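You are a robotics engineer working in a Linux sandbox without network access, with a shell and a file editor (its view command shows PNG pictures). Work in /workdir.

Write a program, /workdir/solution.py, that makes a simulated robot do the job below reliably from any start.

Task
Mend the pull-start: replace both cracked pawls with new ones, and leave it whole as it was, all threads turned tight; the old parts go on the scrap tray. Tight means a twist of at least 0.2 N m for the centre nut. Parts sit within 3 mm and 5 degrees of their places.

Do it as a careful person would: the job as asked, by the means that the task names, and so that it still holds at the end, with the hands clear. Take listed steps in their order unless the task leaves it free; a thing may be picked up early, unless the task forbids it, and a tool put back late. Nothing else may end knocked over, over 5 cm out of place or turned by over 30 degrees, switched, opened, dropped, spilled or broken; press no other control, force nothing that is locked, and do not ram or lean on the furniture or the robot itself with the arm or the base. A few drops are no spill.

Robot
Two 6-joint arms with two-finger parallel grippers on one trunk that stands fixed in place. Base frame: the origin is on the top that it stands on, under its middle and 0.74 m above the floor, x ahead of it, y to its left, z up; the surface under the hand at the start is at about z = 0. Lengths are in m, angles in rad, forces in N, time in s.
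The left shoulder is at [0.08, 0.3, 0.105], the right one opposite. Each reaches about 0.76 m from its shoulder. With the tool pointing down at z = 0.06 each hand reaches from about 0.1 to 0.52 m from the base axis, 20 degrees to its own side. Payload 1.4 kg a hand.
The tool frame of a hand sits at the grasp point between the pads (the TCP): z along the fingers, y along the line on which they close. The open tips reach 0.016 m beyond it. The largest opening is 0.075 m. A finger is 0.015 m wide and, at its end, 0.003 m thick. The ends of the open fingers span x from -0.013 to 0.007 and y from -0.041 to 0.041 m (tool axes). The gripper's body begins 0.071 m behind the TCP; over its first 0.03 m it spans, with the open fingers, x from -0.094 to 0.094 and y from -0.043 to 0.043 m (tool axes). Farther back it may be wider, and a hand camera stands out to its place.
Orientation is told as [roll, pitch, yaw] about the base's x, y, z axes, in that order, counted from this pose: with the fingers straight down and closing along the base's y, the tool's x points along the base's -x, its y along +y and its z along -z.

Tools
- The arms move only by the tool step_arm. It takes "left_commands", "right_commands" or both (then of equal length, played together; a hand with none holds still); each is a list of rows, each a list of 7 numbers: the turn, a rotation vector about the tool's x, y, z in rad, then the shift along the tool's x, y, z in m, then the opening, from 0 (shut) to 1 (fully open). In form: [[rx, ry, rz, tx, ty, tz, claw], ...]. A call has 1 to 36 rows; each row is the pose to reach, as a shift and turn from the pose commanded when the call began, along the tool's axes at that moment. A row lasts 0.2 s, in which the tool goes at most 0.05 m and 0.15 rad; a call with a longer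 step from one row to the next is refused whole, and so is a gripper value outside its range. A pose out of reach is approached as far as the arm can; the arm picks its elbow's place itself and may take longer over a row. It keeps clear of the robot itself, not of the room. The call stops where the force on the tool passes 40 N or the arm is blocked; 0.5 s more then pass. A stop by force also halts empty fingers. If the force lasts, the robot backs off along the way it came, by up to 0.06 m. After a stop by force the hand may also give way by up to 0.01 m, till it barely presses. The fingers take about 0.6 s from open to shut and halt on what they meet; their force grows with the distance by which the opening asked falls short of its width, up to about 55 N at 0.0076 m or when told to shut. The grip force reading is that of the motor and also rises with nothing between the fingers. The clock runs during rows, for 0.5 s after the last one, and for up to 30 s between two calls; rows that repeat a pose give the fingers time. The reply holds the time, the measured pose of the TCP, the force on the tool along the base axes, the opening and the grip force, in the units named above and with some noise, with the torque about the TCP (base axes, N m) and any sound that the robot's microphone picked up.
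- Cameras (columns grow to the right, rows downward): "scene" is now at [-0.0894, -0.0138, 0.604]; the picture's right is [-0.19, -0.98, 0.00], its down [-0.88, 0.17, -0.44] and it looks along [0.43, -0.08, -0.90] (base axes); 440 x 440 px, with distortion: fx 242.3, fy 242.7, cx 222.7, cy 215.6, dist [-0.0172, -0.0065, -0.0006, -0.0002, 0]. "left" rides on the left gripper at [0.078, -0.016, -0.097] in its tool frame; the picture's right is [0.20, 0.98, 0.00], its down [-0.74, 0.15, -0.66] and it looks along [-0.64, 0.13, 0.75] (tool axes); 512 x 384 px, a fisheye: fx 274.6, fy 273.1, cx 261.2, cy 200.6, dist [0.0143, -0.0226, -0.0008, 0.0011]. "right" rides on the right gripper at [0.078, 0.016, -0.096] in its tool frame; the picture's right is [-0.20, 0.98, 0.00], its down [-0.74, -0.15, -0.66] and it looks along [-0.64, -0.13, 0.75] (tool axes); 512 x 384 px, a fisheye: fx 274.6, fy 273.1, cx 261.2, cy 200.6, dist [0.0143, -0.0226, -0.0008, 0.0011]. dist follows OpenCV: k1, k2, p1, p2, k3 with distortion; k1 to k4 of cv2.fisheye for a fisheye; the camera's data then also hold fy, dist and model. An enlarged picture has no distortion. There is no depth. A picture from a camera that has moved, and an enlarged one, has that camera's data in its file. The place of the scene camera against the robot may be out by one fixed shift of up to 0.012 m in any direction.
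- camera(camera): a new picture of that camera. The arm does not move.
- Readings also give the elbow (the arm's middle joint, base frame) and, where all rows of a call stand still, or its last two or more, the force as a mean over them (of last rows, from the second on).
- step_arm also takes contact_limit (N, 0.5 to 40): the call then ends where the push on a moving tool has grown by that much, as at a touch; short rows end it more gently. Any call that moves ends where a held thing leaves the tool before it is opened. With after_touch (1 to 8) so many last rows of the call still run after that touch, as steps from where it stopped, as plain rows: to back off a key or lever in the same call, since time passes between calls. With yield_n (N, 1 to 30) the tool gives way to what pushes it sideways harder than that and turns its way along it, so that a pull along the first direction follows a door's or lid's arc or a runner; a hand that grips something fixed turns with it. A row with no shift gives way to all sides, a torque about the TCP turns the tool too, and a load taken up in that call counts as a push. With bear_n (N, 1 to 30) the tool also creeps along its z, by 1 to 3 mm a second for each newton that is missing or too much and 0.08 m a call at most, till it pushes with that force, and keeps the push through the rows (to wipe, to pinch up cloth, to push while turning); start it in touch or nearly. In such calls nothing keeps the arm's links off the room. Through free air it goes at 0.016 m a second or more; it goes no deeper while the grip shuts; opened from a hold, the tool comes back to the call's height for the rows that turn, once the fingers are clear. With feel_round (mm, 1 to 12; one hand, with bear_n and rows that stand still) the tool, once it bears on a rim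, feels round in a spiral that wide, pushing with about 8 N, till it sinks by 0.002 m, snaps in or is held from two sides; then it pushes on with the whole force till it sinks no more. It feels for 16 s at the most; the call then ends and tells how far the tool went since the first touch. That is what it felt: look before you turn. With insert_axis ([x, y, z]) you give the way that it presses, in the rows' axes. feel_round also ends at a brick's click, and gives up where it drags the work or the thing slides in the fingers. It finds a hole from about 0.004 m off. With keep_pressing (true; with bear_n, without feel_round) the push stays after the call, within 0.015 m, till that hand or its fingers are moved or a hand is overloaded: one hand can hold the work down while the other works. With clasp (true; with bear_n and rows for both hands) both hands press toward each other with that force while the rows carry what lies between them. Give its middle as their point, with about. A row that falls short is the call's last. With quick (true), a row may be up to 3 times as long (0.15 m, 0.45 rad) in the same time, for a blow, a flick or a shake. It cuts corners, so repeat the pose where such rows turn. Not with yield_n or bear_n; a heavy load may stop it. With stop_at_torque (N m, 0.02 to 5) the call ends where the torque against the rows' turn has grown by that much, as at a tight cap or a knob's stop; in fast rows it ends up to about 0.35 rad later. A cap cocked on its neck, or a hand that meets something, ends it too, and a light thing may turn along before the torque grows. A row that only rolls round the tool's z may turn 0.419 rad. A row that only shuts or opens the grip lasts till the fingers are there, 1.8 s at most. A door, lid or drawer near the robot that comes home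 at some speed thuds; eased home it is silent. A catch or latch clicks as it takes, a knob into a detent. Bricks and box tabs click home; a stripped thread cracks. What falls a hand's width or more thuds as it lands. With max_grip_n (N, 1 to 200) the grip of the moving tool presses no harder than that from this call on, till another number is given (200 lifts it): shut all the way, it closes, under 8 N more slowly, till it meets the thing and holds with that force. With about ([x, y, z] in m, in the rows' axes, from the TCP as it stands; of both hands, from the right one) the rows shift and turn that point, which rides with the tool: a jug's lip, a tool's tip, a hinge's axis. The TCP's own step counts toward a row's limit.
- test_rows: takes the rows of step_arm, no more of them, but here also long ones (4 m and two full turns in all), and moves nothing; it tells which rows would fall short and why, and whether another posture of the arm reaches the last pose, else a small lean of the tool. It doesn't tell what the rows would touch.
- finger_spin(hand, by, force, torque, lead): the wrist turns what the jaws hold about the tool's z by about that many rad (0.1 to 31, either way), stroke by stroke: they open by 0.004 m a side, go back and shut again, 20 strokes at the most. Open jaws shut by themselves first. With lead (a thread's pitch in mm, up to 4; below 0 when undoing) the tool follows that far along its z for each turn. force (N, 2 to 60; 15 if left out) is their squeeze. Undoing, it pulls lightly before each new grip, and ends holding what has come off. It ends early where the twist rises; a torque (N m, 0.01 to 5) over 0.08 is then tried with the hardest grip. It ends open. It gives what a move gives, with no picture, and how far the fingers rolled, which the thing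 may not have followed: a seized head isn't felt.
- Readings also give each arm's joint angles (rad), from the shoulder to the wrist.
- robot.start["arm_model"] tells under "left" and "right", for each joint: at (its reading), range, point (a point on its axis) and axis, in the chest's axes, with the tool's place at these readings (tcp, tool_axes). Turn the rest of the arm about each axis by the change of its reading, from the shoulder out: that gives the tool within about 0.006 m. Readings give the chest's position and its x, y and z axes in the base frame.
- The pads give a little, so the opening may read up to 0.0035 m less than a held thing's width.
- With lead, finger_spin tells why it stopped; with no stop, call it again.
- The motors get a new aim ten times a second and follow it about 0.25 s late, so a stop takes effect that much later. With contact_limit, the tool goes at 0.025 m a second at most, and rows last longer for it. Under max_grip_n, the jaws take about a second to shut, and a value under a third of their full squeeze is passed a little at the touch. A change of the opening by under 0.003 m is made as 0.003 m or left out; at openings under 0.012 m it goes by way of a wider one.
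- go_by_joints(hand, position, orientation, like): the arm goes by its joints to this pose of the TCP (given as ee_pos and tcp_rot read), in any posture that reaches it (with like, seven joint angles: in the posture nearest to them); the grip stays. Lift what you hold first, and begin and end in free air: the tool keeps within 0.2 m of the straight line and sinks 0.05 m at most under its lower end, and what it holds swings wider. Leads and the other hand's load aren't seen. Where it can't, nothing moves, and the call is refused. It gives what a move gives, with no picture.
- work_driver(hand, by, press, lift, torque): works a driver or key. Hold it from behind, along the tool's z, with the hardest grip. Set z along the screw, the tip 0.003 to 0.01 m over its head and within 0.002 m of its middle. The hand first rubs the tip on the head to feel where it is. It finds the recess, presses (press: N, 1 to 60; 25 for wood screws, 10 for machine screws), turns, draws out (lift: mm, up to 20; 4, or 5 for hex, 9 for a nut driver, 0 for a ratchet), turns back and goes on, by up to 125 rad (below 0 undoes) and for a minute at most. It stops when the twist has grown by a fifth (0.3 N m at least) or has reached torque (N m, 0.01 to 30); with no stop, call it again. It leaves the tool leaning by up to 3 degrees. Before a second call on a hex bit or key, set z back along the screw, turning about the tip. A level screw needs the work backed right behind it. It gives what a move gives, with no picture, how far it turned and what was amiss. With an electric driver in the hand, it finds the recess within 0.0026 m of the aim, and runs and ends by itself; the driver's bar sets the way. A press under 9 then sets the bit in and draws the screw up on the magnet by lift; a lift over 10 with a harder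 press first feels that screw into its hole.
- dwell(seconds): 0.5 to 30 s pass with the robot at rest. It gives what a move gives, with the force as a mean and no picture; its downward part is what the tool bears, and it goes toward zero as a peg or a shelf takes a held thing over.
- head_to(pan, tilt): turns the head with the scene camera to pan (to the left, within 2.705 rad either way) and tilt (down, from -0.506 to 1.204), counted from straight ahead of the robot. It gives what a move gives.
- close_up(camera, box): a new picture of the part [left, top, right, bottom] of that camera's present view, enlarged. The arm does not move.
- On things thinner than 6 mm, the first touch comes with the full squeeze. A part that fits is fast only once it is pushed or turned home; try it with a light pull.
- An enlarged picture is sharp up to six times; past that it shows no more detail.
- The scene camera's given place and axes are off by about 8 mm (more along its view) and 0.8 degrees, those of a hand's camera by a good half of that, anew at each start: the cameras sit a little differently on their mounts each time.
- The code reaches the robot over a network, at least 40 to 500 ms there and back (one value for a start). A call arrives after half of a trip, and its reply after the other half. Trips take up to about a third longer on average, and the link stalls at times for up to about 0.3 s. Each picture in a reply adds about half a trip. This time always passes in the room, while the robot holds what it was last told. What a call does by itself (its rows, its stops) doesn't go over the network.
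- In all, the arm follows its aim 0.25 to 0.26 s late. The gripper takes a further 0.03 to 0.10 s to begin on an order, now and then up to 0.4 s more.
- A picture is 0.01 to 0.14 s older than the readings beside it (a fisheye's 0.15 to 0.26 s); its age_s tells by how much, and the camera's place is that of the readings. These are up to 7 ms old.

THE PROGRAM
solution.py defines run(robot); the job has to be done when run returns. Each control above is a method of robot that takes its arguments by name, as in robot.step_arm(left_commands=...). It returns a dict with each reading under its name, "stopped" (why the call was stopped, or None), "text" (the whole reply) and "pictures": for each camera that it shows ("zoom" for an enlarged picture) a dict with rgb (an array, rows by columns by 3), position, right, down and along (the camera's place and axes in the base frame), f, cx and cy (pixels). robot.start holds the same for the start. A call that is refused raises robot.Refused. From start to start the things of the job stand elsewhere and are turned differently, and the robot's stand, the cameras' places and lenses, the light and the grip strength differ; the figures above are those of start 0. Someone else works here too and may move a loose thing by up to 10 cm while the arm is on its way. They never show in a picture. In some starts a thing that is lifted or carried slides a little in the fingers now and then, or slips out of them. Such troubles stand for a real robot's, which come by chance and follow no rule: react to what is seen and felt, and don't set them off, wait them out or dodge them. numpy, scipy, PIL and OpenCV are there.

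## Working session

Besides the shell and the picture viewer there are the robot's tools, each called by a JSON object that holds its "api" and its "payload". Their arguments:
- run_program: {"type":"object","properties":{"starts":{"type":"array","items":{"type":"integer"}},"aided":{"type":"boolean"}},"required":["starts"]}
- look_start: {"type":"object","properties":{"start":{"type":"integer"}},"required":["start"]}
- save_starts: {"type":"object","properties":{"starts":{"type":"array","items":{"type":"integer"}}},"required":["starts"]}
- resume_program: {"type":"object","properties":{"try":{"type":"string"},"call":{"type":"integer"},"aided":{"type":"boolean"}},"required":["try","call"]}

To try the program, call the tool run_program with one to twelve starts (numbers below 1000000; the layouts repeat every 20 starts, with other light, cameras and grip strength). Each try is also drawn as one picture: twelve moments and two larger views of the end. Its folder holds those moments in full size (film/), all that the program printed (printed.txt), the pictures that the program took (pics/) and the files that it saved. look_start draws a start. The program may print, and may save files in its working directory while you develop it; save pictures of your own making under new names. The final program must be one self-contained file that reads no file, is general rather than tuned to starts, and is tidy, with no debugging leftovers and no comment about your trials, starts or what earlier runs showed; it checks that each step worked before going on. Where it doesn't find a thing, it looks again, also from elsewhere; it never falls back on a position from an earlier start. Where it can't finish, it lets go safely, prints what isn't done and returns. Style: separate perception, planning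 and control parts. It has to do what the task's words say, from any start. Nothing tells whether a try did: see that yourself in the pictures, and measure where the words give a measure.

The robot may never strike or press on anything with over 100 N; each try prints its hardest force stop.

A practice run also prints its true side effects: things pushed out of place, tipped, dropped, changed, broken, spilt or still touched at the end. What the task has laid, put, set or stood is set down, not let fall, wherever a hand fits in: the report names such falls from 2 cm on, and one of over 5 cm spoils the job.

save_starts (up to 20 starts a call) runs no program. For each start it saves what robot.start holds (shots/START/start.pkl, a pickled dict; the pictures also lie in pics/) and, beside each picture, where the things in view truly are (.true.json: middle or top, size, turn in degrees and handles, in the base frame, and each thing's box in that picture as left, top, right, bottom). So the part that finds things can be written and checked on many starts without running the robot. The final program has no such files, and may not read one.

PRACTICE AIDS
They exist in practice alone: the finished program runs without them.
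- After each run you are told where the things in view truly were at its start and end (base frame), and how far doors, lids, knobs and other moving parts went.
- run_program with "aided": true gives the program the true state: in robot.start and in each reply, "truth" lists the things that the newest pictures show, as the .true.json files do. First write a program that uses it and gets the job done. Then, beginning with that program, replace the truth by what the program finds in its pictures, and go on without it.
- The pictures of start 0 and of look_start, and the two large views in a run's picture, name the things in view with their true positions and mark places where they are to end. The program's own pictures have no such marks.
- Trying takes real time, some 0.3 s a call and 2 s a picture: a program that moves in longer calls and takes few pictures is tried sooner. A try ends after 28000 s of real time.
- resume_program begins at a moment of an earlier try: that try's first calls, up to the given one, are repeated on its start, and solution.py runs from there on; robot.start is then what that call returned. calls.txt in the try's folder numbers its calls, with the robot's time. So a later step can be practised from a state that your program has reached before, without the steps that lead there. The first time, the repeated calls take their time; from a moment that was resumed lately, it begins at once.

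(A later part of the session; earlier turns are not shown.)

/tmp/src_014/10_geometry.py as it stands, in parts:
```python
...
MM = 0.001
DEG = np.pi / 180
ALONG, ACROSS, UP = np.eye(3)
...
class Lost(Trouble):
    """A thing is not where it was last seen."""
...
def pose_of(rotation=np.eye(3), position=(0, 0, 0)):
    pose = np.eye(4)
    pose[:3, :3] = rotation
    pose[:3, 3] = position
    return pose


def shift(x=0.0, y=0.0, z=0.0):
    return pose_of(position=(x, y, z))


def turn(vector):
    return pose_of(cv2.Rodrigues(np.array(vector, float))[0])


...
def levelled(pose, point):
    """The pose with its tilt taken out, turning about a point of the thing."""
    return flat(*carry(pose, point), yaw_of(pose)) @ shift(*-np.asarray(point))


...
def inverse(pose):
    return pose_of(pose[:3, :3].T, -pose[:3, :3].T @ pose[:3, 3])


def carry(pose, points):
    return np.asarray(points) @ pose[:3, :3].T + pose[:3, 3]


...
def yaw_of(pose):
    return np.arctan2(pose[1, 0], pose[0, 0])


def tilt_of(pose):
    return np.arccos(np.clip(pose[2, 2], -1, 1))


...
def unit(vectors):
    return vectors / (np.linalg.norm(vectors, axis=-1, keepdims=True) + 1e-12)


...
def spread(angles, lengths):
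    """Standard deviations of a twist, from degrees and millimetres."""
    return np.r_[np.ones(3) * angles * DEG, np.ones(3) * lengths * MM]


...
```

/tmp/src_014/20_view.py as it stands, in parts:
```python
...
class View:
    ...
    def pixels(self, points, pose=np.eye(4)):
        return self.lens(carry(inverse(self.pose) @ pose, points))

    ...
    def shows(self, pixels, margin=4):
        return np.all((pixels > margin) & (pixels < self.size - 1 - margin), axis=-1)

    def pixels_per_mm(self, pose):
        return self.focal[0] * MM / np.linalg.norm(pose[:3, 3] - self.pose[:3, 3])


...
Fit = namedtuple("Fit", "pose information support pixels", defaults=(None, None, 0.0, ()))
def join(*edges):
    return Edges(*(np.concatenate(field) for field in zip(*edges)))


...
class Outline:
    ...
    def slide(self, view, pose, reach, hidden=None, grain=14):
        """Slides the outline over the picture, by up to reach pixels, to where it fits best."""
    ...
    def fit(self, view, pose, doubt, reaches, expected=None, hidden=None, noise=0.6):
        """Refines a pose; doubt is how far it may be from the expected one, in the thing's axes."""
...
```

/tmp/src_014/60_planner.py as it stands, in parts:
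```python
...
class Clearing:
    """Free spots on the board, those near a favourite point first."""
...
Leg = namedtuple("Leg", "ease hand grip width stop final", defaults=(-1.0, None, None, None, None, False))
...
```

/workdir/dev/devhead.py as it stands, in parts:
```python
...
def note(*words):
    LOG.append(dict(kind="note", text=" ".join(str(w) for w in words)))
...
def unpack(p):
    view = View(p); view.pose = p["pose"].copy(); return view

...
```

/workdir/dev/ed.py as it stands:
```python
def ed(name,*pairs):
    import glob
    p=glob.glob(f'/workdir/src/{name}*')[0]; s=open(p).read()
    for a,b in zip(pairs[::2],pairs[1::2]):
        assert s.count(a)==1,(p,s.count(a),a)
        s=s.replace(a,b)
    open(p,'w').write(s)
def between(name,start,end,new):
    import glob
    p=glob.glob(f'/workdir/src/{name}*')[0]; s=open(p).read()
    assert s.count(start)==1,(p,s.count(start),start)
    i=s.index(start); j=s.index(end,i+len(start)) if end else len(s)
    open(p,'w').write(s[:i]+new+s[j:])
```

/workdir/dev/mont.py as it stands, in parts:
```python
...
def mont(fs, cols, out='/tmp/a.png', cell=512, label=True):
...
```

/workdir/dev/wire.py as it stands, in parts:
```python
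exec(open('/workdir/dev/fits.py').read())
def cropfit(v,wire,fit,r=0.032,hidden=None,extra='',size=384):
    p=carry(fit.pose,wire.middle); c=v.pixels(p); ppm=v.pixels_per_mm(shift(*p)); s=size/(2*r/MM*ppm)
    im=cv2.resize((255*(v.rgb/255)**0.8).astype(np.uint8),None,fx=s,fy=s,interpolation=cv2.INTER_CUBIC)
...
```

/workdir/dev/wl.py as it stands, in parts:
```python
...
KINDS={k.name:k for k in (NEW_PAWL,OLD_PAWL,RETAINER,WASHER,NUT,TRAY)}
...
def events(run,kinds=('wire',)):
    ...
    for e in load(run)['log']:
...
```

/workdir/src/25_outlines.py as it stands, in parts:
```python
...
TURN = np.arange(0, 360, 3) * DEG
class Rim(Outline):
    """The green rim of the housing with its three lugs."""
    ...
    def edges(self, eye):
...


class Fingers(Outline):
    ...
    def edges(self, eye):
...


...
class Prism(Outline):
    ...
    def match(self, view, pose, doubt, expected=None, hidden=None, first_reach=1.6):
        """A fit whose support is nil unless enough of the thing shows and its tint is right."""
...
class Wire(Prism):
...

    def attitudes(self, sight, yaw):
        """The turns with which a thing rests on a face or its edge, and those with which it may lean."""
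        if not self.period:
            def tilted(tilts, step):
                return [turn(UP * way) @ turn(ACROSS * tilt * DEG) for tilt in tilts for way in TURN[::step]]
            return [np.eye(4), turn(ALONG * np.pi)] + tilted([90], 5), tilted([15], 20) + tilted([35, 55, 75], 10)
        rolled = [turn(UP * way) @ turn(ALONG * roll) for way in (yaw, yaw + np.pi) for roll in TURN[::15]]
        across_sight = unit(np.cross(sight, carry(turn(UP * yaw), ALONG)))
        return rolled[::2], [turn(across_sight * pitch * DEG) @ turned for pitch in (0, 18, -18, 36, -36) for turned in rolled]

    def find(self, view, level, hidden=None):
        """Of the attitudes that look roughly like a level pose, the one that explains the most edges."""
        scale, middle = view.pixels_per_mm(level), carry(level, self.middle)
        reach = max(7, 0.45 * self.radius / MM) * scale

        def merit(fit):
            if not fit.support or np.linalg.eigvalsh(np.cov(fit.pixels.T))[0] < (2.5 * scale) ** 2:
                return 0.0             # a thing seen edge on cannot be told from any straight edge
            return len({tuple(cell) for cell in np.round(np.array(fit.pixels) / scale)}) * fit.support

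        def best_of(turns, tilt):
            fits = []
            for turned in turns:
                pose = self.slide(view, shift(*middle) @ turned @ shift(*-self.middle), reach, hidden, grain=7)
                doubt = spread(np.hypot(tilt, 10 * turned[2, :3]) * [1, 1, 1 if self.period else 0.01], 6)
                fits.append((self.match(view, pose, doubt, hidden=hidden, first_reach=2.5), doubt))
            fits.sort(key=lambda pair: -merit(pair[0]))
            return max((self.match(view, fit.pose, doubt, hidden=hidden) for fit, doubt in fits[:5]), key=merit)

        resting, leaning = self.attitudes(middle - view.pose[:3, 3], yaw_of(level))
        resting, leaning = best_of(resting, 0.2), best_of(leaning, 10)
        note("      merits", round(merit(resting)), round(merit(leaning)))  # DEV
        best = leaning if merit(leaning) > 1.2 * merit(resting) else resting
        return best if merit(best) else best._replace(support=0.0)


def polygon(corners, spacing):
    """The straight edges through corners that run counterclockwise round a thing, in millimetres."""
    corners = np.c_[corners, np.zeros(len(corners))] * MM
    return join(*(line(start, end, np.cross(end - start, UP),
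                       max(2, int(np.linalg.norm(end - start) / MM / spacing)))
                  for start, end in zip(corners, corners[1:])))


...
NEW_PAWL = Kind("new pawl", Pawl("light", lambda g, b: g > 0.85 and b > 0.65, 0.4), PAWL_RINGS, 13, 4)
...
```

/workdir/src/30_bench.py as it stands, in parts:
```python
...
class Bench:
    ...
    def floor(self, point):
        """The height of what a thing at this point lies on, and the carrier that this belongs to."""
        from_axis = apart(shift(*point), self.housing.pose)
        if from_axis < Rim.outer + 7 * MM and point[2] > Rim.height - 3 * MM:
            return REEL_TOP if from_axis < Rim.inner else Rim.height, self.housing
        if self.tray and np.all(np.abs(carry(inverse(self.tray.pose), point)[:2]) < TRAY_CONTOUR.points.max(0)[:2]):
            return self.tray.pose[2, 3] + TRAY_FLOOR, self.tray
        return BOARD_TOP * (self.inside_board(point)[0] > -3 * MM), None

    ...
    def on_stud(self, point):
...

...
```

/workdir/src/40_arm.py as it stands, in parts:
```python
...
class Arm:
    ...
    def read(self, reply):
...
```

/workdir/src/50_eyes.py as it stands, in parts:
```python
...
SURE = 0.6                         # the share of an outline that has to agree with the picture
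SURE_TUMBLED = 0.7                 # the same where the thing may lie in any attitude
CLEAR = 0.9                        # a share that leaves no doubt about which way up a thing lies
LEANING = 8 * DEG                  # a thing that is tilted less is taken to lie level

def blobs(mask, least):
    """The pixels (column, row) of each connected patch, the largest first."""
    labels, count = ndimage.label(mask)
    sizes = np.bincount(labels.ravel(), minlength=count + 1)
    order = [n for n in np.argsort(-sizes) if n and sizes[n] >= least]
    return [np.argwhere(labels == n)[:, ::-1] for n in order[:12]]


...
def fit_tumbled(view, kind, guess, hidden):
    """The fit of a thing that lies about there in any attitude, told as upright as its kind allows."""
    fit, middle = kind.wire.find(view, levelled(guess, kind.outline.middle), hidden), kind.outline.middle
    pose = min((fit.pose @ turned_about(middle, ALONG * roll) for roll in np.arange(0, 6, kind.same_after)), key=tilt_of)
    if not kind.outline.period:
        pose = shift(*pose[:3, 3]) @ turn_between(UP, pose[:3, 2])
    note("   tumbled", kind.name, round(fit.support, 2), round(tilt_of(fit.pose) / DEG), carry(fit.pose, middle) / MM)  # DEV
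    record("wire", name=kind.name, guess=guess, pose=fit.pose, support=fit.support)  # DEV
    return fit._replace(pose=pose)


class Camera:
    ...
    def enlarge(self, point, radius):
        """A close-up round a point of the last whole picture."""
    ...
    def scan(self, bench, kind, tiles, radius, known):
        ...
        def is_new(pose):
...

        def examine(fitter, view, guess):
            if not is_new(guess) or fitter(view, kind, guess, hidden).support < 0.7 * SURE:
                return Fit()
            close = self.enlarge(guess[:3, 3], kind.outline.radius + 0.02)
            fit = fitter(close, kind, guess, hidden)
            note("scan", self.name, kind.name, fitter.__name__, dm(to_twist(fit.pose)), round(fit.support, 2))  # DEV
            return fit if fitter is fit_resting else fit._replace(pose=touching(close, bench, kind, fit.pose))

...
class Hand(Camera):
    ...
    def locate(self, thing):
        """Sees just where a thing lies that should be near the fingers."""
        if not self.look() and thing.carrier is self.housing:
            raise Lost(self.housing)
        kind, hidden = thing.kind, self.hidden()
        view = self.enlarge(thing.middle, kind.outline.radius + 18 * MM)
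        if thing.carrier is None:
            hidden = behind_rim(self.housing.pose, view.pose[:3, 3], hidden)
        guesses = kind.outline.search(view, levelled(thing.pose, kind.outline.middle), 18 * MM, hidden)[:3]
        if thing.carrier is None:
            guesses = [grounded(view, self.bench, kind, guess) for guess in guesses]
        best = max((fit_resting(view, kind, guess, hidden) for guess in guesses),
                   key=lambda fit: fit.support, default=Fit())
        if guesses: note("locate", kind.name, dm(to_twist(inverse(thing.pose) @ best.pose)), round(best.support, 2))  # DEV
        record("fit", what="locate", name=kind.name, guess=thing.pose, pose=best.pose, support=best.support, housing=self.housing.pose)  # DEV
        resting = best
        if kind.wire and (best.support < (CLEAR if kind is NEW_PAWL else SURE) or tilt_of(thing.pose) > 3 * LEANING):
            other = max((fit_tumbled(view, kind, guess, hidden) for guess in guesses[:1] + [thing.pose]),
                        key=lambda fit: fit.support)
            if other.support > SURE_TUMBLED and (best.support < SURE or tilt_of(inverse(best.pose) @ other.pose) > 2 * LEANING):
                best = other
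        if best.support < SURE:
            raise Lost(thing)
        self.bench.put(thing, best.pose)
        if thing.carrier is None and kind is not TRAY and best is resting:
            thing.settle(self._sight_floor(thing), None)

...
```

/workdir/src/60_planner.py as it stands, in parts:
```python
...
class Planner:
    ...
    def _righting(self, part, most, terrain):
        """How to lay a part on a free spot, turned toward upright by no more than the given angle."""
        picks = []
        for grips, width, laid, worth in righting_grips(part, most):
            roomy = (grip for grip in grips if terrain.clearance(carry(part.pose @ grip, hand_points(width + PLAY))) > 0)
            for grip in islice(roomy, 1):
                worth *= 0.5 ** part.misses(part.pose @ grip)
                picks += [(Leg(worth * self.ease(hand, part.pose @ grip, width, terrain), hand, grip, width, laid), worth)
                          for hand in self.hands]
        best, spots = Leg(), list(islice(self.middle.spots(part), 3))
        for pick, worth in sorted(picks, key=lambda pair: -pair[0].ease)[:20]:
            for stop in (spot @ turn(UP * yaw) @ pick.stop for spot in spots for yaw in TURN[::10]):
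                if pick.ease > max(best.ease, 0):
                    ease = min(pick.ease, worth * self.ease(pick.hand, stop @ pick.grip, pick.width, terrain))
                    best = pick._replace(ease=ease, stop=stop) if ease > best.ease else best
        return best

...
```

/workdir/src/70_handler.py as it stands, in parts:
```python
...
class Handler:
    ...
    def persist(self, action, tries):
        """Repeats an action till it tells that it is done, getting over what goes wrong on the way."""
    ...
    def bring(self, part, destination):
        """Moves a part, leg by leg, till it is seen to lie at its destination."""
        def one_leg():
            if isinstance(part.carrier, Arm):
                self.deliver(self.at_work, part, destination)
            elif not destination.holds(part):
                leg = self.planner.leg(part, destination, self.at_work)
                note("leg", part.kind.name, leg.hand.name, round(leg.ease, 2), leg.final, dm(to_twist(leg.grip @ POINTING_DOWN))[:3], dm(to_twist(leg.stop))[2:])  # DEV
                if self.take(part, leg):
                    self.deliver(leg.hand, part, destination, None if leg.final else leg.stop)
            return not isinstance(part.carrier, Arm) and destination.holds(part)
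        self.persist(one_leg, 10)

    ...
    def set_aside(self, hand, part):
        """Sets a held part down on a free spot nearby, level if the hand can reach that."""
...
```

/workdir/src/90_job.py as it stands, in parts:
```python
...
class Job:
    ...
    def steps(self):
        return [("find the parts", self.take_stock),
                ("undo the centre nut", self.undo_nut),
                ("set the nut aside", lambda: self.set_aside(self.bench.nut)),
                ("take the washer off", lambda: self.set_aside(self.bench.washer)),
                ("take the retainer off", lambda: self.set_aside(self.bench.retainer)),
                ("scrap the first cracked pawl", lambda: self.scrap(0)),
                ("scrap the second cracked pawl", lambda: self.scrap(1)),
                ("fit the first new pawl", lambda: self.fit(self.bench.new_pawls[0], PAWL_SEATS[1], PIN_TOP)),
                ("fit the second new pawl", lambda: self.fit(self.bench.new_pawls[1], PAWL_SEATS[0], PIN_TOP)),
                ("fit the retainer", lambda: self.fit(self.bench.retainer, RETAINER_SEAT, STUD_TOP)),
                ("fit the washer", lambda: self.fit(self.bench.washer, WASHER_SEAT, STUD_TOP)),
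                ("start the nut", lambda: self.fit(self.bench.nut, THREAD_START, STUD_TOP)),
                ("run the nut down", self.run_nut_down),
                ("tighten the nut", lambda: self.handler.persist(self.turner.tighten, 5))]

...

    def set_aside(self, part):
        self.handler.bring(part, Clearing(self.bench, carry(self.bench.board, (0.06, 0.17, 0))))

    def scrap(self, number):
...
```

```bash
cd /workdir; f() { grep -v "^survey\|   home\|   spin\|^rim\|snapshot\|merits\|   lower\|   floor" runs/015_start$1/notes.txt | awk -v a="$2" -v b="$3" '$0~a{p=1} p{print} p&&$0~b{exit}' | cut -c1-120; }; f 103 "TEXT 257" "STEP 10"; echo; f 119 "TEXT 94" "STEP 3"; grep -B3 -A2 LOST runs/015_start1{06,08,18}/notes.txt -h | cut -c1-130;  grep -B6 HIND runs/015_start119/notes.txt | cut -c1-130
```

```text
TEXT 257 stopped in row 8 (left hand): the held thing left the tool; the commanded pose is now the measured one []
LOST retainer
   tumbled retainer 0.74 16 [382.86 243.84  23.74]
   tumbled retainer 0.85 83 [389.29 247.19  15.33]
scan scene retainer fit_tumbled [-54.89  62.21   0.   388.39 246.4   15.18] 0.85
   tumbled retainer 0.27 90 [337.35 257.29   2.47]
   tumbled retainer 0.4 79 [335.42 234.51  10.36]
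   tumbled retainer 0.2 25 [534.16 395.67  -4.67]
   tumbled retainer 0.42 36 [242.44  31.77  73.24]
   tumbled retainer 0.46 37 [236.82  31.06  81.72]
scan scene retainer fit_tumbled [-16.39  33.24   0.   236.17  30.74  80.76] 0.46
   tumbled retainer 0.45 76 [327.67  84.86  60.46]
   tumbled retainer 0.52 74 [325.8   84.79  63.52]
scan scene retainer fit_tumbled [-42.52  60.96   0.   324.85  84.13  63.2 ] 0.52
   tumbled retainer 0.3 63 [291.52   2.37  50.53]
   tumbled retainer 0.47 90 [309.59 100.37  51.26]
   tumbled retainer 0.49 90 [304.17  98.89  58.19]
scan scene retainer fit_tumbled [-76.72  47.52   0.   303.54  97.87  58.2 ] 0.49
   tumbled retainer 0.34 38 [403.77  22.99  17.17]
   tumbled retainer 0.3 73 [107.42 334.7    8.25]
   tumbled retainer 0.25 90 [ 61.38 236.52  18.58]
   tumbled retainer 0.27 39 [171.42 304.42   3.15]
   tumbled retainer 0.26 36 [117.29 411.91   9.35]
   tumbled retainer 0.32 90 [110.66 389.23  -0.46]
   tumbled retainer 0.42 37 [245.8   31.24  67.5 ]
   tumbled retainer 0.5 90 [304.59  99.08  57.43]
   tumbled retainer 0.48 90 [305.76 100.59  54.1 ]
scan scene retainer fit_tumbled [-78.33  44.9    0.   305.17  99.55  54.11] 0.48
   tumbled retainer 0.35 79 [289.87   0.55  33.65]
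   tumbled retainer 0.33 44 [204.39  25.37   0.94]
   tumbled retainer 0.34 90 [201.85  92.76  -8.09]
   tumbled retainer 0.0 0 [ 438.59 -113.05    6.88]
   tumbled retainer 0.0 0 [ 417.23 -115.69  -13.07]
   tumbled retainer 0.0 0 [ 407.81 -117.65   -2.46]
   tumbled retainer 0.0 0 [ 397.59 -118.66   -5.45]
   tumbled retainer 0.0 0 [ 395.1  -168.3     9.03]
   tumbled retainer 0.24 90 [  59.01 -236.33   13.5 ]
   tumbled retainer 0.34 90 [ 109.17 -328.58    5.7 ]
   tumbled retainer 0.22 90 [ 198.46 -111.13    0.41]
   tumbled retainer 0.23 37 [ 164.62 -276.82   11.68]
   tumbled retainer 0.23 90 [ 200.19 -145.95   -4.19]
leg retainer left 0.06 False [  7.74 -58.8   13.64] [-14.94 249.71 -80.69  17.74]
locate retainer [ 74.41 -39.96 -33.19  31.88  16.87  12.71] 0.0
   tumbled retainer 0.9 15 [385.95 248.58  20.26]
   tumbled retainer 0.6 22 [382.21 248.12  28.12]
leg retainer left 0.26 False [  6.14 -10.63  59.78] [-150.    251.61  -80.69   11.  ]
locate retainer [14.69 -1.29 -0.17  2.58  6.8  -5.97] 0.0
   tumbled retainer 0.55 57 [384.34 245.89  11.01]
   tumbled retainer 0.43 44 [384.76 245.51  25.17]
LOST retainer
   tumbled retainer 0.75 16 [381.12 242.7   25.81]
   tumbled retainer 0.88 83 [389.11 247.1   15.51]
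scan scene retainer fit_tumbled [-54.91  62.18   0.   388.22 246.31  15.36] 0.88
   tumbled retainer 0.24 90 [333.25 255.77   8.58]
   tumbled retainer 0.35 69 [402.09 304.02  16.81]
   tumbled retainer 0.43 79 [331.68 231.91  15.59]
   tumbled retainer 0.41 78 [333.38 233.14  13.22]
scan scene retainer fit_tumbled [-39.11  67.26   0.   332.37 232.55  12.96] 0.41
   tumbled retainer 0.42 37 [251.13  28.88  60.7 ]
   tumbled retainer 0.48 74 [327.37  84.36  62.37]
   tumbled retainer 0.49 74 [324.62  84.17  65.32]
scan scene retainer fit_tumbled [-42.15  61.19   0.   323.67  83.52  65.  ] 0.49
   tumbled retainer 0.32 90 [288.82   2.14  47.13]
   tumbled retainer 0.35 44 [289.25  95.31  76.39]
   tumbled retainer 0.43 34 [422.49  80.39  15.28]
   tumbled retainer 0.34 30 [432.47  87.46  -7.48]
scan scene retainer fit_tumbled [-29.51   2.83   0.   432.41  86.87  -8.53] 0.34
   tumbled retainer 0.29 72 [110.41 339.82  -0.82]
   tumbled retainer 0.28 90 [ 60.32 235.35  21.51]
   tumbled retainer 0.39 90 [169.04 314.26  15.37]
   tumbled retainer 0.42 90 [122.93 413.84  10.74]
   tumbled retainer 0.43 55 [100.98 379.94  -3.44]
   tumbled retainer 0.27 90 [109.21 386.25   0.38]
scan scene retainer fit_tumbled [-76.8   46.88   0.   108.59 385.23   0.38] 0.27
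   tumbled retainer 0.35 90 [250.63  37.71  43.94]
   tumbled retainer 0.52 90 [300.36  97.91  62.9 ]
   tumbled retainer 0.5 90 [308.33  99.97  52.89]
scan scene retainer fit_tumbled [-76.26  48.     0.   307.69  98.95  52.89] 0.5
   tumbled retainer 0.3 90 [285.     3.68  33.46]
   tumbled retainer 0.31 90 [205.16   3.68  -8.81]
   tumbled retainer 0.36 90 [198.61  92.11  21.37]
   tumbled retainer 0.0 0 [ 392.45 -122.12    2.88]
   tumbled retainer 0.0 0 [ 395.04 -118.73   -2.66]
   tumbled retainer 0.0 0 [ 435.64 -112.76   10.49]
   tumbled retainer 0.0 0 [ 401.58 -172.67   -4.7 ]
   tumbled retainer 0.36 13 [ 511.26 -106.5    18.72]
   tumbled retainer 0.28 90 [  59.3  -236.63   12.9 ]
   tumbled retainer 0.55 90 [ 121.9  -338.87   16.08]
   tumbled retainer 0.36 36 [ 106.46 -317.85    9.59]
scan scene retainer fit_tumbled [  33.85  -13.49    0.    106.72 -317.19    8.63] 0.36
   tumbled retainer 0.26 42 [ 220.13 -108.61   22.86]
   tumbled retainer 0.16 90 [  99.18 -259.4     4.7 ]
   tumbled retainer 0.35 90 [ 217.2  -151.71   -6.75]
leg retainer left 0.06 False [  7.74 -58.79  13.64] [-14.94 249.71 -80.69  17.73]
locate retainer [ 74.42 -39.92 -33.16  32.94  18.16  13.94] 0.0
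   tumbled retainer 0.6 14 [389.19 247.07  10.23]
   tumbled retainer 0.54 25 [380.06 248.37  34.29]
LOST retainer
   tumbled retainer 0.74 16 [381.81 243.08  24.95]
   tumbled retainer 0.86 83 [389.08 247.01  15.77]
scan scene retainer fit_tumbled [-54.85  62.17   0.   388.18 246.22  15.62] 0.86
   tumbled retainer 0.25 79 [327.01 250.33  18.28]
   tumbled retainer 0.35 71 [405.21 307.28  11.42]
   tumbled retainer 0.38 78 [332.16 232.24  15.11]
   tumbled retainer 0.23 27 [528.08 399.87  -9.33]
   tumbled retainer 0.33 90 [252.12  37.58  41.36]
   tumbled retainer 0.46 74 [331.35  86.18  56.6 ]
   tumbled retainer 0.47 75 [327.2   84.32  62.11]
scan scene retainer fit_tumbled [-41.78  61.83   0.   326.24  83.67  61.79] 0.47
   tumbled retainer 0.44 90 [325.3    0.06  50.  ]
   tumbled retainer 0.44 90 [326.15   0.11  48.83]
scan scene retainer fit_tumbled [ 64.07  63.8    0.   325.3    0.96  48.83] 0.44
   tumbled retainer 0.47 90 [310.09 100.51  50.53]
   tumbled retainer 0.5 90 [305.74  99.28  56.1 ]
scan scene retainer fit_tumbled [-76.46  47.74   0.   305.11  98.26  56.11] 0.5
   tumbled retainer 0.31 90 [417.83  32.18   9.17]
   tumbled retainer 0.26 72 [110.07 339.26   0.49]
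   tumbled retainer 0.24 36 [164.4  309.16  21.56]
   tumbled retainer 0.21 35 [ 62.29 244.88   3.99]
   tumbled retainer 0.4 90 [123.31 415.47   8.42]
   tumbled retainer 0.24 90 [105.96 380.19   0.04]
   tumbled retainer 0.38 90 [246.48  37.42  51.25]
   tumbled retainer 0.28 90 [276.73   4.26  43.72]
   tumbled retainer 0.5 90 [304.6   99.09  57.43]
   tumbled retainer 0.5 90 [303.7   98.76  58.61]
scan scene retainer fit_tumbled [-76.71  47.53   0.   303.06  97.74  58.62] 0.5
   tumbled retainer 0.37 55 [202.49  23.23  12.43]
   tumbled retainer 0.33 55 [204.28  91.83   3.64]
   tumbled retainer 0.0 0 [ 402.2  -112.03    4.5 ]
   tumbled retainer 0.0 0 [ 438.64 -113.09    6.85]
   tumbled retainer 0.0 0 [ 407.84 -174.61   -3.25]
   tumbled retainer 0.34 16 [ 513.63 -102.19   18.94]
   tumbled retainer 0.34 18 [ 510.78 -135.22   21.3 ]
   tumbled retainer 0.37 81 [ 108.45 -318.16    5.48]
   tumbled retainer 0.25 88 [  62.36 -218.91   31.77]
   tumbled retainer 0.29 38 [ 224.02 -101.91   20.56]
   tumbled retainer 0.2 90 [ 101.26 -263.05   -5.36]
   tumbled retainer 0.26 36 [ 221.84 -132.59   25.96]
leg retainer left 0.03 False [  7.73 -58.73  13.64] [-14.94 249.72 -80.69  17.7 ]
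locate retainer [ 74.31 -39.98 -33.16  28.62  16.07  13.7 ] 0.0
   tumbled retainer 0.92 15 [386.19 248.88  20.4 ]
   tumbled retainer 0.63 19 [383.46 248.64  26.22]
leg retainer left 0.24 False [ 6.01 -6.01 89.85] [-150.    251.61  -80.69   11.  ]
locate retainer [15.28 -1.18 -0.16 -0.55  2.2  -0.21] 0.0
   tumbled retainer 0.9 16 [385.41 248.21  19.14]
   tumbled retainer 0.96 14 [385.77 247.01  20.43]
grip retainer 23.0 [-0.09  0.2   0.04 -0.07 -0.31 -0.78]
down retainer 1.4 [-0.1  0.5 -1.1]
locate retainer [ 0.01 -0.13  0.    0.17  1.29 -1.38] 0.78
leg retainer right 0.23 False [ 0.  0. 90.] [-30.   251.61 -80.69  11.  ]
locate retainer [ 0.34  0.03 -0.    0.04 -0.05 -0.3 ] 0.97
grip retainer 23.0 [ 0.15  0.33 -0.18  0.36  0.27 -0.6 ]
down retainer 0.3 [0.2 0.2 0.1]
locate retainer [-0.15 -0.01  0.    0.25 -0.32 -0.94] 0.97
leg retainer left 0.21 True [ -3.93  -9.48 -44.88] [  0.18 307.1   53.62  53.  ]
locate retainer [ 0.42 -0.08 -0.    0.95 -2.41  0.22] 0.54
   tumbled retainer 0.79 1 [250.84 -81.89  12.2 ]
   tumbled retainer 0.79 1 [250.84 -81.88  12.21]
leg retainer left 0.23 True [ -3.93  -9.48 -44.88] [  0.18 307.1   53.62  53.  ]
locate retainer [ 1.16  0.39  0.    0.59 -1.07 -0.45] 0.78
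grip retainer 23.0 [ 0.02 -0.12  0.11 -0.3  -0.17  0.46]
held retainer 4 [-0.1   1.44  0.01 -0.06 -0.28  1.01] 0.86
seated retainer True [-0.13 -0.01 -0.02 -0.03 -0.18  0.38] [ 2.2 -2.1  2.8]
locate retainer [ 0.14  0.    0.   -0.09  0.39 -0.02] 0.99
== STEP 10 fit the washer call 366 t 659.0 16:39:17

TEXT 94 stopped in row 5 (left hand): the held thing left the tool; the commanded pose is now the measured one []
LOST nut
scan scene nut fit_resting [ -0.04  -0.02   0.12 317.   150.92  41.01] 0.38
   tumbled nut 0.84 22 [315.68 148.78  50.98]
   tumbled nut 0.89 22 [314.57 148.32  52.71]
scan scene nut fit_tumbled [-21.96   1.64   0.   314.32 144.96  44.36] 0.89
   tumbled nut 0.0 0 [501.5  -26.53  10.65]
   tumbled nut 0.0 0 [509.63  34.24   2.31]
   tumbled nut 0.0 0 [492.52 238.9    5.21]
   tumbled nut 0.0 0 [494.3   45.68   3.45]
   tumbled nut 0.0 0 [246.54 -29.3   -2.29]
   tumbled nut 0.0 0 [231.66 -24.19  19.39]
   tumbled nut 0.0 0 [237.18 -24.71  18.83]
   tumbled nut 0.0 0 [ 86.23 191.5   13.75]
   tumbled nut 0.52 74 [246.    89.86  54.28]
   tumbled nut 0.46 73 [252.38  91.76  42.36]
scan scene nut fit_tumbled [ 10.33  72.22   0.   243.86  92.98  39.72] 0.46
   tumbled nut 0.0 0 [392.62 479.58  11.81]
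   tumbled nut 0.0 0 [410.65 474.18  18.86]
   tumbled nut 0.0 0 [487.66 281.56  11.2 ]
   tumbled nut 0.0 0 [487.72 346.65  10.97]
   tumbled nut 0.0 0 [483.69 290.22  15.69]
   tumbled nut 0.0 0 [150.32 299.91   2.88]
   tumbled nut 0.0 0 [103.81 363.03   3.01]
   tumbled nut 0.0 0 [187.11 477.49  14.09]
   tumbled nut 0.0 0 [ 75.25 414.82   9.27]
   tumbled nut 0.0 0 [205.43 472.12  11.43]
   tumbled nut 0.0 0 [231.07 -28.5   25.38]
   tumbled nut 0.0 0 [482.08 -92.84   8.9 ]
   tumbled nut 0.0 0 [501.52 -26.49  10.62]
   tumbled nut 0.0 0 [233.55 -28.68  20.55]
   tumbled nut 0.0 0 [ 485.16 -178.88   15.23]
   tumbled nut 0.0 0 [182.79 -57.37  16.37]
   tumbled nut 0.0 0 [234.13 -27.81  19.87]
   tumbled nut 0.0 0 [172.44 -54.54  12.73]
   tumbled nut 0.0 0 [ 121.94 -269.41    9.22]
   tumbled nut 0.0 0 [185.59 -52.47  15.55]
leg nut left 0.27 False [  8.63   8.63 -89.7 ] [ 90.   287.18 -16.47  11.  ]
locate nut [21.92 -1.45 -0.28  1.28  1.77 -2.16] 0.78
leg nut left 0.27 True [ 0.  0. 45.] [  0.   346.59 268.65  11.  ]
locate nut [-0.   -0.11 -0.    0.48  5.12 -0.33] 0.37
   tumbled nut 0.96 22 [303.5  148.18  54.78]
   tumbled nut 0.97 22 [303.54 148.29  54.6 ]
leg nut left 0.27 False [  8.56   8.56 -89.7 ] [ 90.   287.18 -16.47  11.  ]
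locate nut [21.47  0.73  0.14  0.67  2.95 -0.2 ] 0.82
leg nut left 0.22 True [ -7.85  -7.85 -89.75] [ 60.   346.59 268.65  11.  ]
locate nut [ 0.01 -0.02  0.   -0.12  0.06  0.2 ] 0.83
grip nut 26.9 [-0.22 -0.07 -0.19  0.76 -0.3   0.23]
TEXT 127 stopped in row 7 (left hand): the held thing left the tool; the commanded pose is now the measured one []
LOST nut
scan scene nut fit_resting [ -0.01   0.05   0.12 320.1  174.44  33.95] 0.41
   tumbled nut 0.64 0 [341.31 186.27  11.3 ]
   tumbled nut 0.65 0 [341.62 186.52  10.96]
scan scene nut fit_tumbled [ -0.24  -0.13   0.   341.64 186.48   1.96] 0.65
   tumbled nut 0.0 0 [512.4  -22.8   -1.63]
   tumbled nut 0.0 0 [510.4   33.96   1.35]
   tumbled nut 0.0 0 [494.58 239.57   2.83]
   tumbled nut 0.0 0 [497.28 109.35   0.02]
   tumbled nut 0.0 0 [391.27 474.21  18.93]
   tumbled nut 0.0 0 [484.4  338.77  15.05]
   tumbled nut 0.0 0 [483.34 260.18  16.97]
   tumbled nut 0.0 0 [483.16 293.15  17.26]
   tumbled nut 0.0 0 [491.47 305.86  15.46]
   tumbled nut 0.0 0 [246.82 -29.47  -1.95]
   tumbled nut 0.0 0 [232.43 -22.16  20.06]
   tumbled nut 0.0 0 [236.74 -24.68  19.84]
   tumbled nut 0.0 0 [ 86.21 191.47  13.66]
   tumbled nut 0.46 75 [246.04  86.7   52.31]
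   tumbled nut 0.47 73 [250.98  91.33  45.02]
scan scene nut fit_tumbled [ 10.05  72.1    0.   242.47  92.51  42.36] 0.47
   tumbled nut 0.0 0 [141.27 288.61  21.19]
   tumbled nut 0.0 0 [185.75 471.68  11.94]
   tumbled nut 0.0 0 [ 73.32 416.2    7.4 ]
   tumbled nut 0.0 0 [102.42 358.05  10.46]
   tumbled nut 0.0 0 [ 73.86 410.14   7.05]
   tumbled nut 0.0 0 [231.39 -28.37  24.69]
   tumbled nut 0.0 0 [481.83 -92.83   9.15]
   tumbled nut 0.0 0 [ 479.89 -172.95   11.53]
   tumbled nut 0.0 0 [234.46 -28.61  18.65]
   tumbled nut 0.0 0 [ 479.6  -245.49   12.  ]
   tumbled nut 0.0 0 [185.45 -52.44  15.7 ]
   tumbled nut 0.0 0 [244.11 -28.54   5.23]
   tumbled nut 0.0 0 [171.42 -54.46  15.41]
   tumbled nut 0.0 0 [ 122.05 -269.61    8.71]
   tumbled nut 0.0 0 [185.58 -52.47  15.42]
scan scene nut fit_resting [  0.01   0.06   0.12 316.73 172.44  33.95] 0.4
   tumbled nut 0.59 0 [331.46 180.55  22.44]
   tumbled nut 0.61 0 [332.96 181.35  20.56]
scan scene nut fit_tumbled [ -0.15   0.1    0.   332.95 181.32  11.56] 0.61
   tumbled nut 0.0 0 [517.51  35.69   0.7 ]
   tumbled nut 0.0 0 [514.99 -28.57   2.39]
   tumbled nut 0.0 0 [481.59  59.2   12.26]
   tumbled nut 0.0 0 [493.09 -13.03  16.63]
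   tumbled nut 0.0 0 [476.18 254.22  22.16]
   tumbled nut 0.0 0 [480.08 336.2   17.74]
   tumbled nut 0.0 0 [494.74 328.6    1.32]
   tumbled nut 0.0 0 [492.79 312.5    3.4 ]
   tumbled nut 0.0 0 [496.77 324.72  -0.62]
   tumbled nut 0.0 0 [239.11 -30.36   7.75]
   tumbled nut 0.0 0 [223.98 -22.34  26.49]
   tumbled nut 0.0 0 [227.6  -22.51  19.04]
   tumbled nut 0.0 0 [121.19 250.37  11.01]
   tumbled nut 0.0 0 [149.1  179.38   2.98]
   tumbled nut 0.0 0 [142.34 293.93  11.86]
   tumbled nut 0.0 0 [ 78.75 411.99  11.03]
   tumbled nut 0.0 0 [198.69 477.37  12.49]
   tumbled nut 0.0 0 [113.73 367.54   1.33]
   tumbled nut 0.0 0 [148.   308.4    4.85]
   tumbled nut 0.0 0 [469.31 -87.05  18.95]
   tumbled nut 0.0 0 [230.55 -36.11  21.82]
   tumbled nut 0.0 0 [ 476.77 -197.02   12.6 ]
   tumbled nut 0.0 0 [ 474.87 -156.81   13.04]
   tumbled nut 0.0 0 [ 478.1  -219.64   11.11]
   tumbled nut 0.0 0 [183.11 -54.15  16.52]
   tumbled nut 0.0 0 [231.92 -26.97  23.24]
   tumbled nut 0.0 0 [171.75 -56.15   7.99]
   tumbled nut 0.0 0 [ 119.98 -269.59    7.61]
   tumbled nut 0.0 0 [ 140.69 -280.37    5.48]
scan scene nut fit_resting [ -0.     0.06   0.12 317.69 179.47  33.95] 0.42
   tumbled nut 0.63 0 [338.63 189.7   12.9 ]
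   tumbled nut 0.66 0 [339.49 190.29  11.71]
scan scene nut fit_tumbled [ -0.21  -0.03   0.   339.49 190.26   2.71] 0.66
   tumbled nut 0.0 0 [248.2  -26.65  -8.49]
   tumbled nut 0.0 0 [507.28  38.57   3.22]
   tumbled nut 0.0 0 [233.77 -17.18  15.73]
   tumbled nut 0.0 0 [510.31 -21.3   -0.67]
   tumbled nut 0.0 0 [399.39 492.69  -0.06]
   tumbled nut 0.0 0 [488.34 270.26   7.44]
   tumbled nut 0.0 0 [483.62 341.75  14.17]
   tumbled nut 0.0 0 [429.31 484.06  11.6 ]
   tumbled nut 0.0 0 [486.19 287.95  11.1 ]
   tumbled nut 0.0 0 [230.18 -23.19  23.64]
   tumbled nut 0.0 0 [226.41 -18.64  17.4 ]
   tumbled nut 0.0 0 [232.31 -20.29  25.43]
   tumbled nut 0.0 0 [171.38 107.02   1.26]
   tumbled nut 0.0 0 [118.56 233.52  11.21]
   tumbled nut 0.0 0 [147.43 298.74   6.36]
   tumbled nut 0.0 0 [ 78.19 419.1    9.52]
   tumbled nut 0.0 0 [189.8  484.87  10.11]
   tumbled nut 0.0 0 [108.12 361.03   8.06]
   tumbled nut 0.0 0 [121.41 285.38   2.36]
   tumbled nut 0.0 0 [475.82 -85.26  10.88]
   tumbled nut 0.0 0 [235.52 -24.68  14.02]
   tumbled nut 0.0 0 [503.   -21.52   6.79]
   tumbled nut 0.0 0 [ 476.64 -192.58   13.09]
   tumbled nut 0.0 0 [ 477.22 -180.49   12.35]
   tumbled nut 0.0 0 [174.   -53.16  12.75]
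   tumbled nut 0.0 0 [227.58 -23.34  28.25]
   tumbled nut 0.0 0 [174.02 -50.96   3.56]
   tumbled nut 0.0 0 [185.81 -47.62  11.14]
   tumbled nut 0.0 0 [ 120.77 -267.69    7.05]
scan left nut fit_resting [ -0.04   0.03  32.32 322.1  186.72   9.69] 0.94
== STEP 3 take the washer off call 169 t 367.6 16:30:11
rim left 12.5 144 0.88 [ 0.06  0.12 -0.19  0.86  1.34 -0.23]
rim left 5.2 0 0.0 [ 0.  0.  0.  0. -0. -0.]
locate scrap tray [-0.64 -0.52  1.25  1.01  5.22  0.49] 0.54
LOST scrap tray
   lower 2.8 [ 1.2 -0.5  0.5]
down cracked pawl 2.8 [ 1.2 -0.5  0.5]
--
rim left 4.1 34 1.0 [-0.07  0.16  0.   -2.06 -0.78  0.54]
      merits 0 0
   tumbled washer 0.0 0 [301.87 283.81  18.79]
LOST washer
survey [-0.23  0.07 -0.36] False
scan scene washer fit_resting [  0.03  -0.02  -0.12 289.95 380.94  10.97] 0.93
--
rim left 4.4 35 1.0 [-0.11  0.19  0.   -0.68 -0.99  1.19]
      merits 0 0
   tumbled washer 0.0 0 [279.58 339.63  19.9 ]
LOST washer
survey [0.14 0.04 0.17] False
scan scene washer fit_resting [  0.01  -0.03   0.5  228.28 391.06  10.96] 0.92
== STEP 13 tighten the nut call 446 t 831.9 16:46:20
survey [-8.47  2.59  5.12] False
   spin 105 104 -0.0
rim right 12.8 105 0.8 [-0.25 -0.43 -0.27 -0.26 -0.34  2.71]
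rim right 2.2 91 0.8 [-0.22 -0.12 -0.41  1.15  0.73  0.21]
   lower 9.2 [-0.4 -0.2  2.3]
HINDERED the fingers do not get round the housing's lug
```

```bash
cd /workdir; cat > /tmp/a.py <<'E'
exec(open('/workdir/dev/wl.py').read())
ims=[];seen=set()
for run,nm,c,r in [('015_start103','retainer',(385,247),0.05),('015_start119','nut',(310,148),0.03),('015_start119','nut',(335,186),0.03)]:
    for n,e in enumerate(events(run,('wire','fit'))):
        if e['name']!=nm or e['pose'] is None: continue
        k=KINDS[nm]; p=carry(e['pose'],k.wire.middle)/MM; v=unpack(e['view'])
        key=(id(e['view']),e['kind'])
        if np.hypot(p[0]-c[0],p[1]-c[1])>18 or key in seen or not v.shows(v.pixels(p*MM)) or (nm=='retainer' and e['kind']=='fit'): continue
        if e['cam']=='scene' and v.pixels_per_mm(e['pose'])<2.2: continue
        seen.add(key); ims.append(cropfit(v,k.wire if e['kind']=='wire' else k.outline,Fit(e['pose'],None,e['support']),r,e['hidden'],e['cam'][0]+' '+str(n),size=330))
    print([(t['name'],np.round(t['centre'],3).tolist(),t.get('tilt')) for t in e['truth'] if nm in t['name']])
print(len(ims)); mont(ims[:16],4,cell=330)
E
python3 /tmp/a.py
```

```text
[('pawl retainer', [0.315, 0.051, 0.059], 0)]
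[('centre nut', [0.268, 0.108, 0.079], 0)]
[('centre nut', [0.268, 0.108, 0.079], 0)]
11
```

View /tmp/a.png

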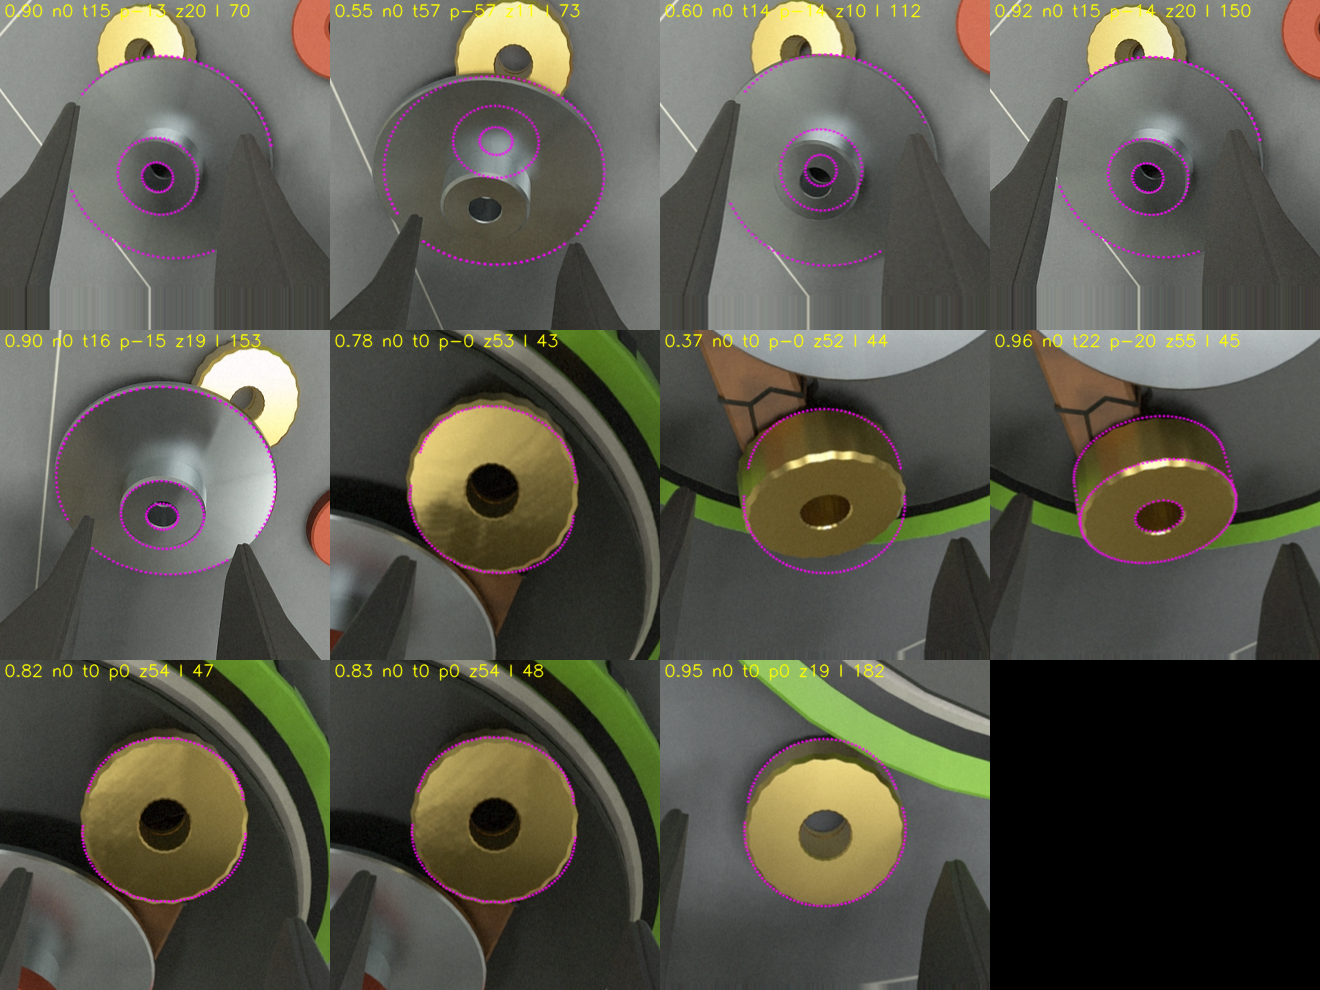

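```bash
cd /workdir; cp -r src /tmp/src_015; cat > /tmp/e.py <<'E'
exec(open('/workdir/dev/ed.py').read())
between('25','    def attitudes(self','def polygon(','''    def attitudes(self, sight, yaw):
        """The turns with which a thing rests on a face or its edge, and those with which it may lean."""
        def tilted(tilts, step):
            return [turn(UP * way) @ turn(ACROSS * tilt * DEG) for tilt in tilts for way in TURN[::step]]

        if not self.period:
            on_edge = tilted([90], 5) if np.ptp(self.levels) > 3 * MM else []
            return [np.eye(4), turn(ALONG * np.pi)] + on_edge, tilted([15, 35, 55, 75], 10) + tilted([160], 15)
        rolled = [turn(UP * way) @ turn(ALONG * roll) for way in (yaw, yaw + np.pi) for roll in TURN[::15]]
        level_axis = unit(np.cross(sight, carry(turn(UP * yaw), ALONG)))
        return rolled[::2], [turn(level_axis * pitch * DEG) @ turned
                             for pitch in (0, 18, -18, 36, -36) for turned in rolled]

    def find(self, view, guess, hidden=None):
        """Of the attitudes that look roughly like the guess, the one that explains the most edges."""
        scale, middle = view.pixels_per_mm(guess), carry(guess, self.middle)
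        reach = max(7, 0.45 * self.radius / MM) * scale

        def merit(fit):
            if not fit.support or np.linalg.eigvalsh(np.cov(fit.pixels.T))[0] < (2.5 * scale) ** 2:
                return 0.0             # a thing seen edge on cannot be told from any straight edge
            return len({tuple(cell) for cell in np.round(fit.pixels / scale)}) * fit.support

        def leaning_merit(fit):
            return merit(fit) * (0.83 if self.period else 0.9 - 0.25 * np.sin(tilt_of(fit.pose)) ** 2)

        def best_of(turns, tilt, worth):
            fits = []
            for turned in turns:
                pose = self.slide(view, shift(*middle) @ turned @ shift(*-self.middle), reach, hidden, grain=7)
                doubt = spread(np.hypot(tilt, 10 * turned[2, :3]) * [1, 1, 1 if self.period else 0.01], 6)
                fits.append((self.match(view, pose, doubt, hidden=hidden, first_reach=2.5), doubt))
            fits.sort(key=lambda pair: -worth(pair[0]))
            return max((self.match(view, fit.pose, doubt, hidden=hidden) for fit, doubt in fits[:7]), key=worth)

        resting, leaning = self.attitudes(middle - view.pose[:3, 3], yaw_of(guess))
        resting, leaning = best_of(resting, 0.2, merit), best_of(leaning + [pose_of(guess[:3, :3])], 10, leaning_merit)
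        note("      merits", round(merit(resting)), round(leaning_merit(leaning)))  # DEV
        best = leaning if leaning_merit(leaning) > merit(resting) else resting
        return best if merit(best) else best._replace(support=0.0)


''')
ed('50','kind.wire.find(view, levelled(guess, kind.outline.middle), hidden)','kind.wire.find(view, guess, hidden)',
'''            if not is_new(guess) or fitter(view, kind, guess, hidden).support < 0.7 * SURE:
                return Fit()
            close = self.enlarge(guess[:3, 3], kind.outline.radius + 0.02)
''','''            rough = fitter(view, kind, guess, hidden) if is_new(guess) else Fit()
            if rough.support < 0.7 * SURE:
                return Fit()
            close = self.enlarge(guess[:3, 3], kind.outline.radius + 0.02)
            guess = guess if fitter is fit_resting else rough.pose
''')
between('50','        resting = best\n','        if best.support < SURE:\n            raise Lost(thing)','''        resting, doubtful = best, best.support < (CLEAR if kind is NEW_PAWL else SURE)
        if kind.wire and (doubtful or askew(best.pose, thing.pose)):
            other = max((fit_tumbled(view, kind, guess, hidden) for guess in guesses[:1] + [thing.pose]),
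                        key=lambda fit: fit.support)
            if other.support > SURE_TUMBLED and (best.support < SURE or askew(best.pose, other.pose)):
                best = other
''')
ed('50','def blobs(','''def askew(first, second):
    return tilt_of(inverse(first) @ second) > 1.5 * LEANING


def blobs(''')
ed('30','''        if from_axis < Rim.outer + 7 * MM and''','''        retainer = self.retainer
        if from_axis < 30 * MM and retainer.carrier is self.housing and self.on_stud(retainer.middle):
            return retainer.middle[2], self.housing
        if from_axis < Rim.outer + 7 * MM and''')
ed('60','''        best, spots = Leg(), list(islice(self.middle.spots(part), 3))
''','''        axis = self.bench.housing.pose[:3, 3]
        beside_housing = Clearing(self.bench, axis + 0.16 * unit((part.middle - axis) * [1, 1, 0]))
        best, spots = Leg(), [spot for area in (beside_housing, self.middle) for spot in islice(area.spots(part), 2)]
''')
ed('70','self.persist(one_leg, 10)','self.persist(one_leg, 16)')
ed('90','lambda: self.set_aside(self.bench.nut))','lambda: self.set_aside(self.bench.nut, 0.005, 0.19))',
'lambda: self.set_aside(self.bench.washer))','lambda: self.set_aside(self.bench.washer, 0.055, 0.19))',
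'lambda: self.set_aside(self.bench.retainer))','lambda: self.set_aside(self.bench.retainer, 0.10, 0.145))',
'''    def set_aside(self, part):
        self.handler.bring(part, Clearing(self.bench, carry(self.bench.board, (0.06, 0.17, 0))))
''','''    def set_aside(self, part, x, y):
        """Lays a part on the board's field for parts taken off, near this place beside the housing."""
        self.handler.bring(part, Clearing(self.bench, carry(self.bench.board, (x, y, 0))))
''')
E
python3 /tmp/e.py
cat > /tmp/a.py <<'E'
exec(open('/workdir/dev/wl.py').read())
import collections
for run,nm,c in [('015_start103','retainer',(385,247)),('015_start119','nut',(310,148)),('014_start42','retainer',(255,143)),('014_start44','nut',(374,220))]:
    out=[];last=None
    for n,e in enumerate(events(run,('wire',))):
        if e['name']!=nm: continue
        k=KINDS[nm]; p=carry(e['pose'],k.wire.middle)/MM; v=unpack(e['view'])
        if np.hypot(p[0]-c[0],p[1]-c[1])>18 or not v.shows(v.pixels(p*MM)): continue
        f=fit_tumbled(v,k,e['guess'],e['hidden'])
        out.append(f"{e['cam'][0]} {e['support']:.2f}/{tilt_of(e['pose'])/DEG:.0f}->{f.support:.2f}/{tilt_of(f.pose)/DEG:.0f}")
    print(run,'; '.join(out))
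E
python3 /tmp/a.py; (timeout 500 python3 dev/mock.py 0 2 3 2>&1 | grep -v Both | cut -c1-150 &  timeout 500 python3 dev/mock.py 5 12 9 2>&1 | grep -v Both | cut -c1-150; wait)
```

```text
015_start103 s 0.85/83->0.66/16; l 0.90/15->0.92/15; l 0.60/22->0.56/21; l 0.55/57->0.54/57; l 0.43/44->0.81/163; s 0.88/83->0.69/16; l 0.60/14->0.93/15; l 0.54/25->0.58/21; s 0.86/83->0.67/16; l 0.92/15->0.91/15; l 0.63/19->0.62/20; l 0.90/16->0.95/14; l 0.96/14->0.96/14
015_start119 s 0.89/22->0.89/22; l 0.96/22->0.96/22; l 0.97/22->0.97/22
014_start42 s 0.49/54->0.72/46
014_start44 s 0.82/90->0.82/90; l 0.98/90->0.98/90; l 0.98/90->0.98/90
0 sim 728 calls 263 cpu 22 wL0.26 rL0.29 cR0.15 cL0.18~ cR0.27 nL0.2~ nL0.2 nL0.28 rL0.29 wL0.26 nL0.22
2 sim 683 calls 246 cpu 21 wL0.27 rL0.29 cL0.21 cL0.16 nL0.26 nL0.21 rL0.29 wL0.27 nL0.23
3 sim 723 calls 258 cpu 25 wL0.23 rL0.23 cR0.15 cR0.12 nR0.15~ nL0.15 nR0.27~ nL0.26 rL0.23 wL0.23 nL0.23
5 sim 706 calls 256 cpu 24 wL0.23 rL0.27 cR0.15 cR0.23 nR0.21~ nR0.21 nR0.28~ nL0.26 rL0.27 wL0.23 nL0.23
12 sim 753 calls 271 cpu 25 wL0.25 rL0.28 cR0.15 cL0.24~ cR0.26 nR0.26~ nL0.26 nR0.26~ nL0.26 rL0.28 wL0.25 nL0.23
9 sim 761 calls 269 cpu 24 wL0.23 rL0.27 cR0.15 cL0.23~ cR0.23 nR0.26~ nL0.25 nR0.27~ nL0.26 rL0.27 wL0.23 nL0.23
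```

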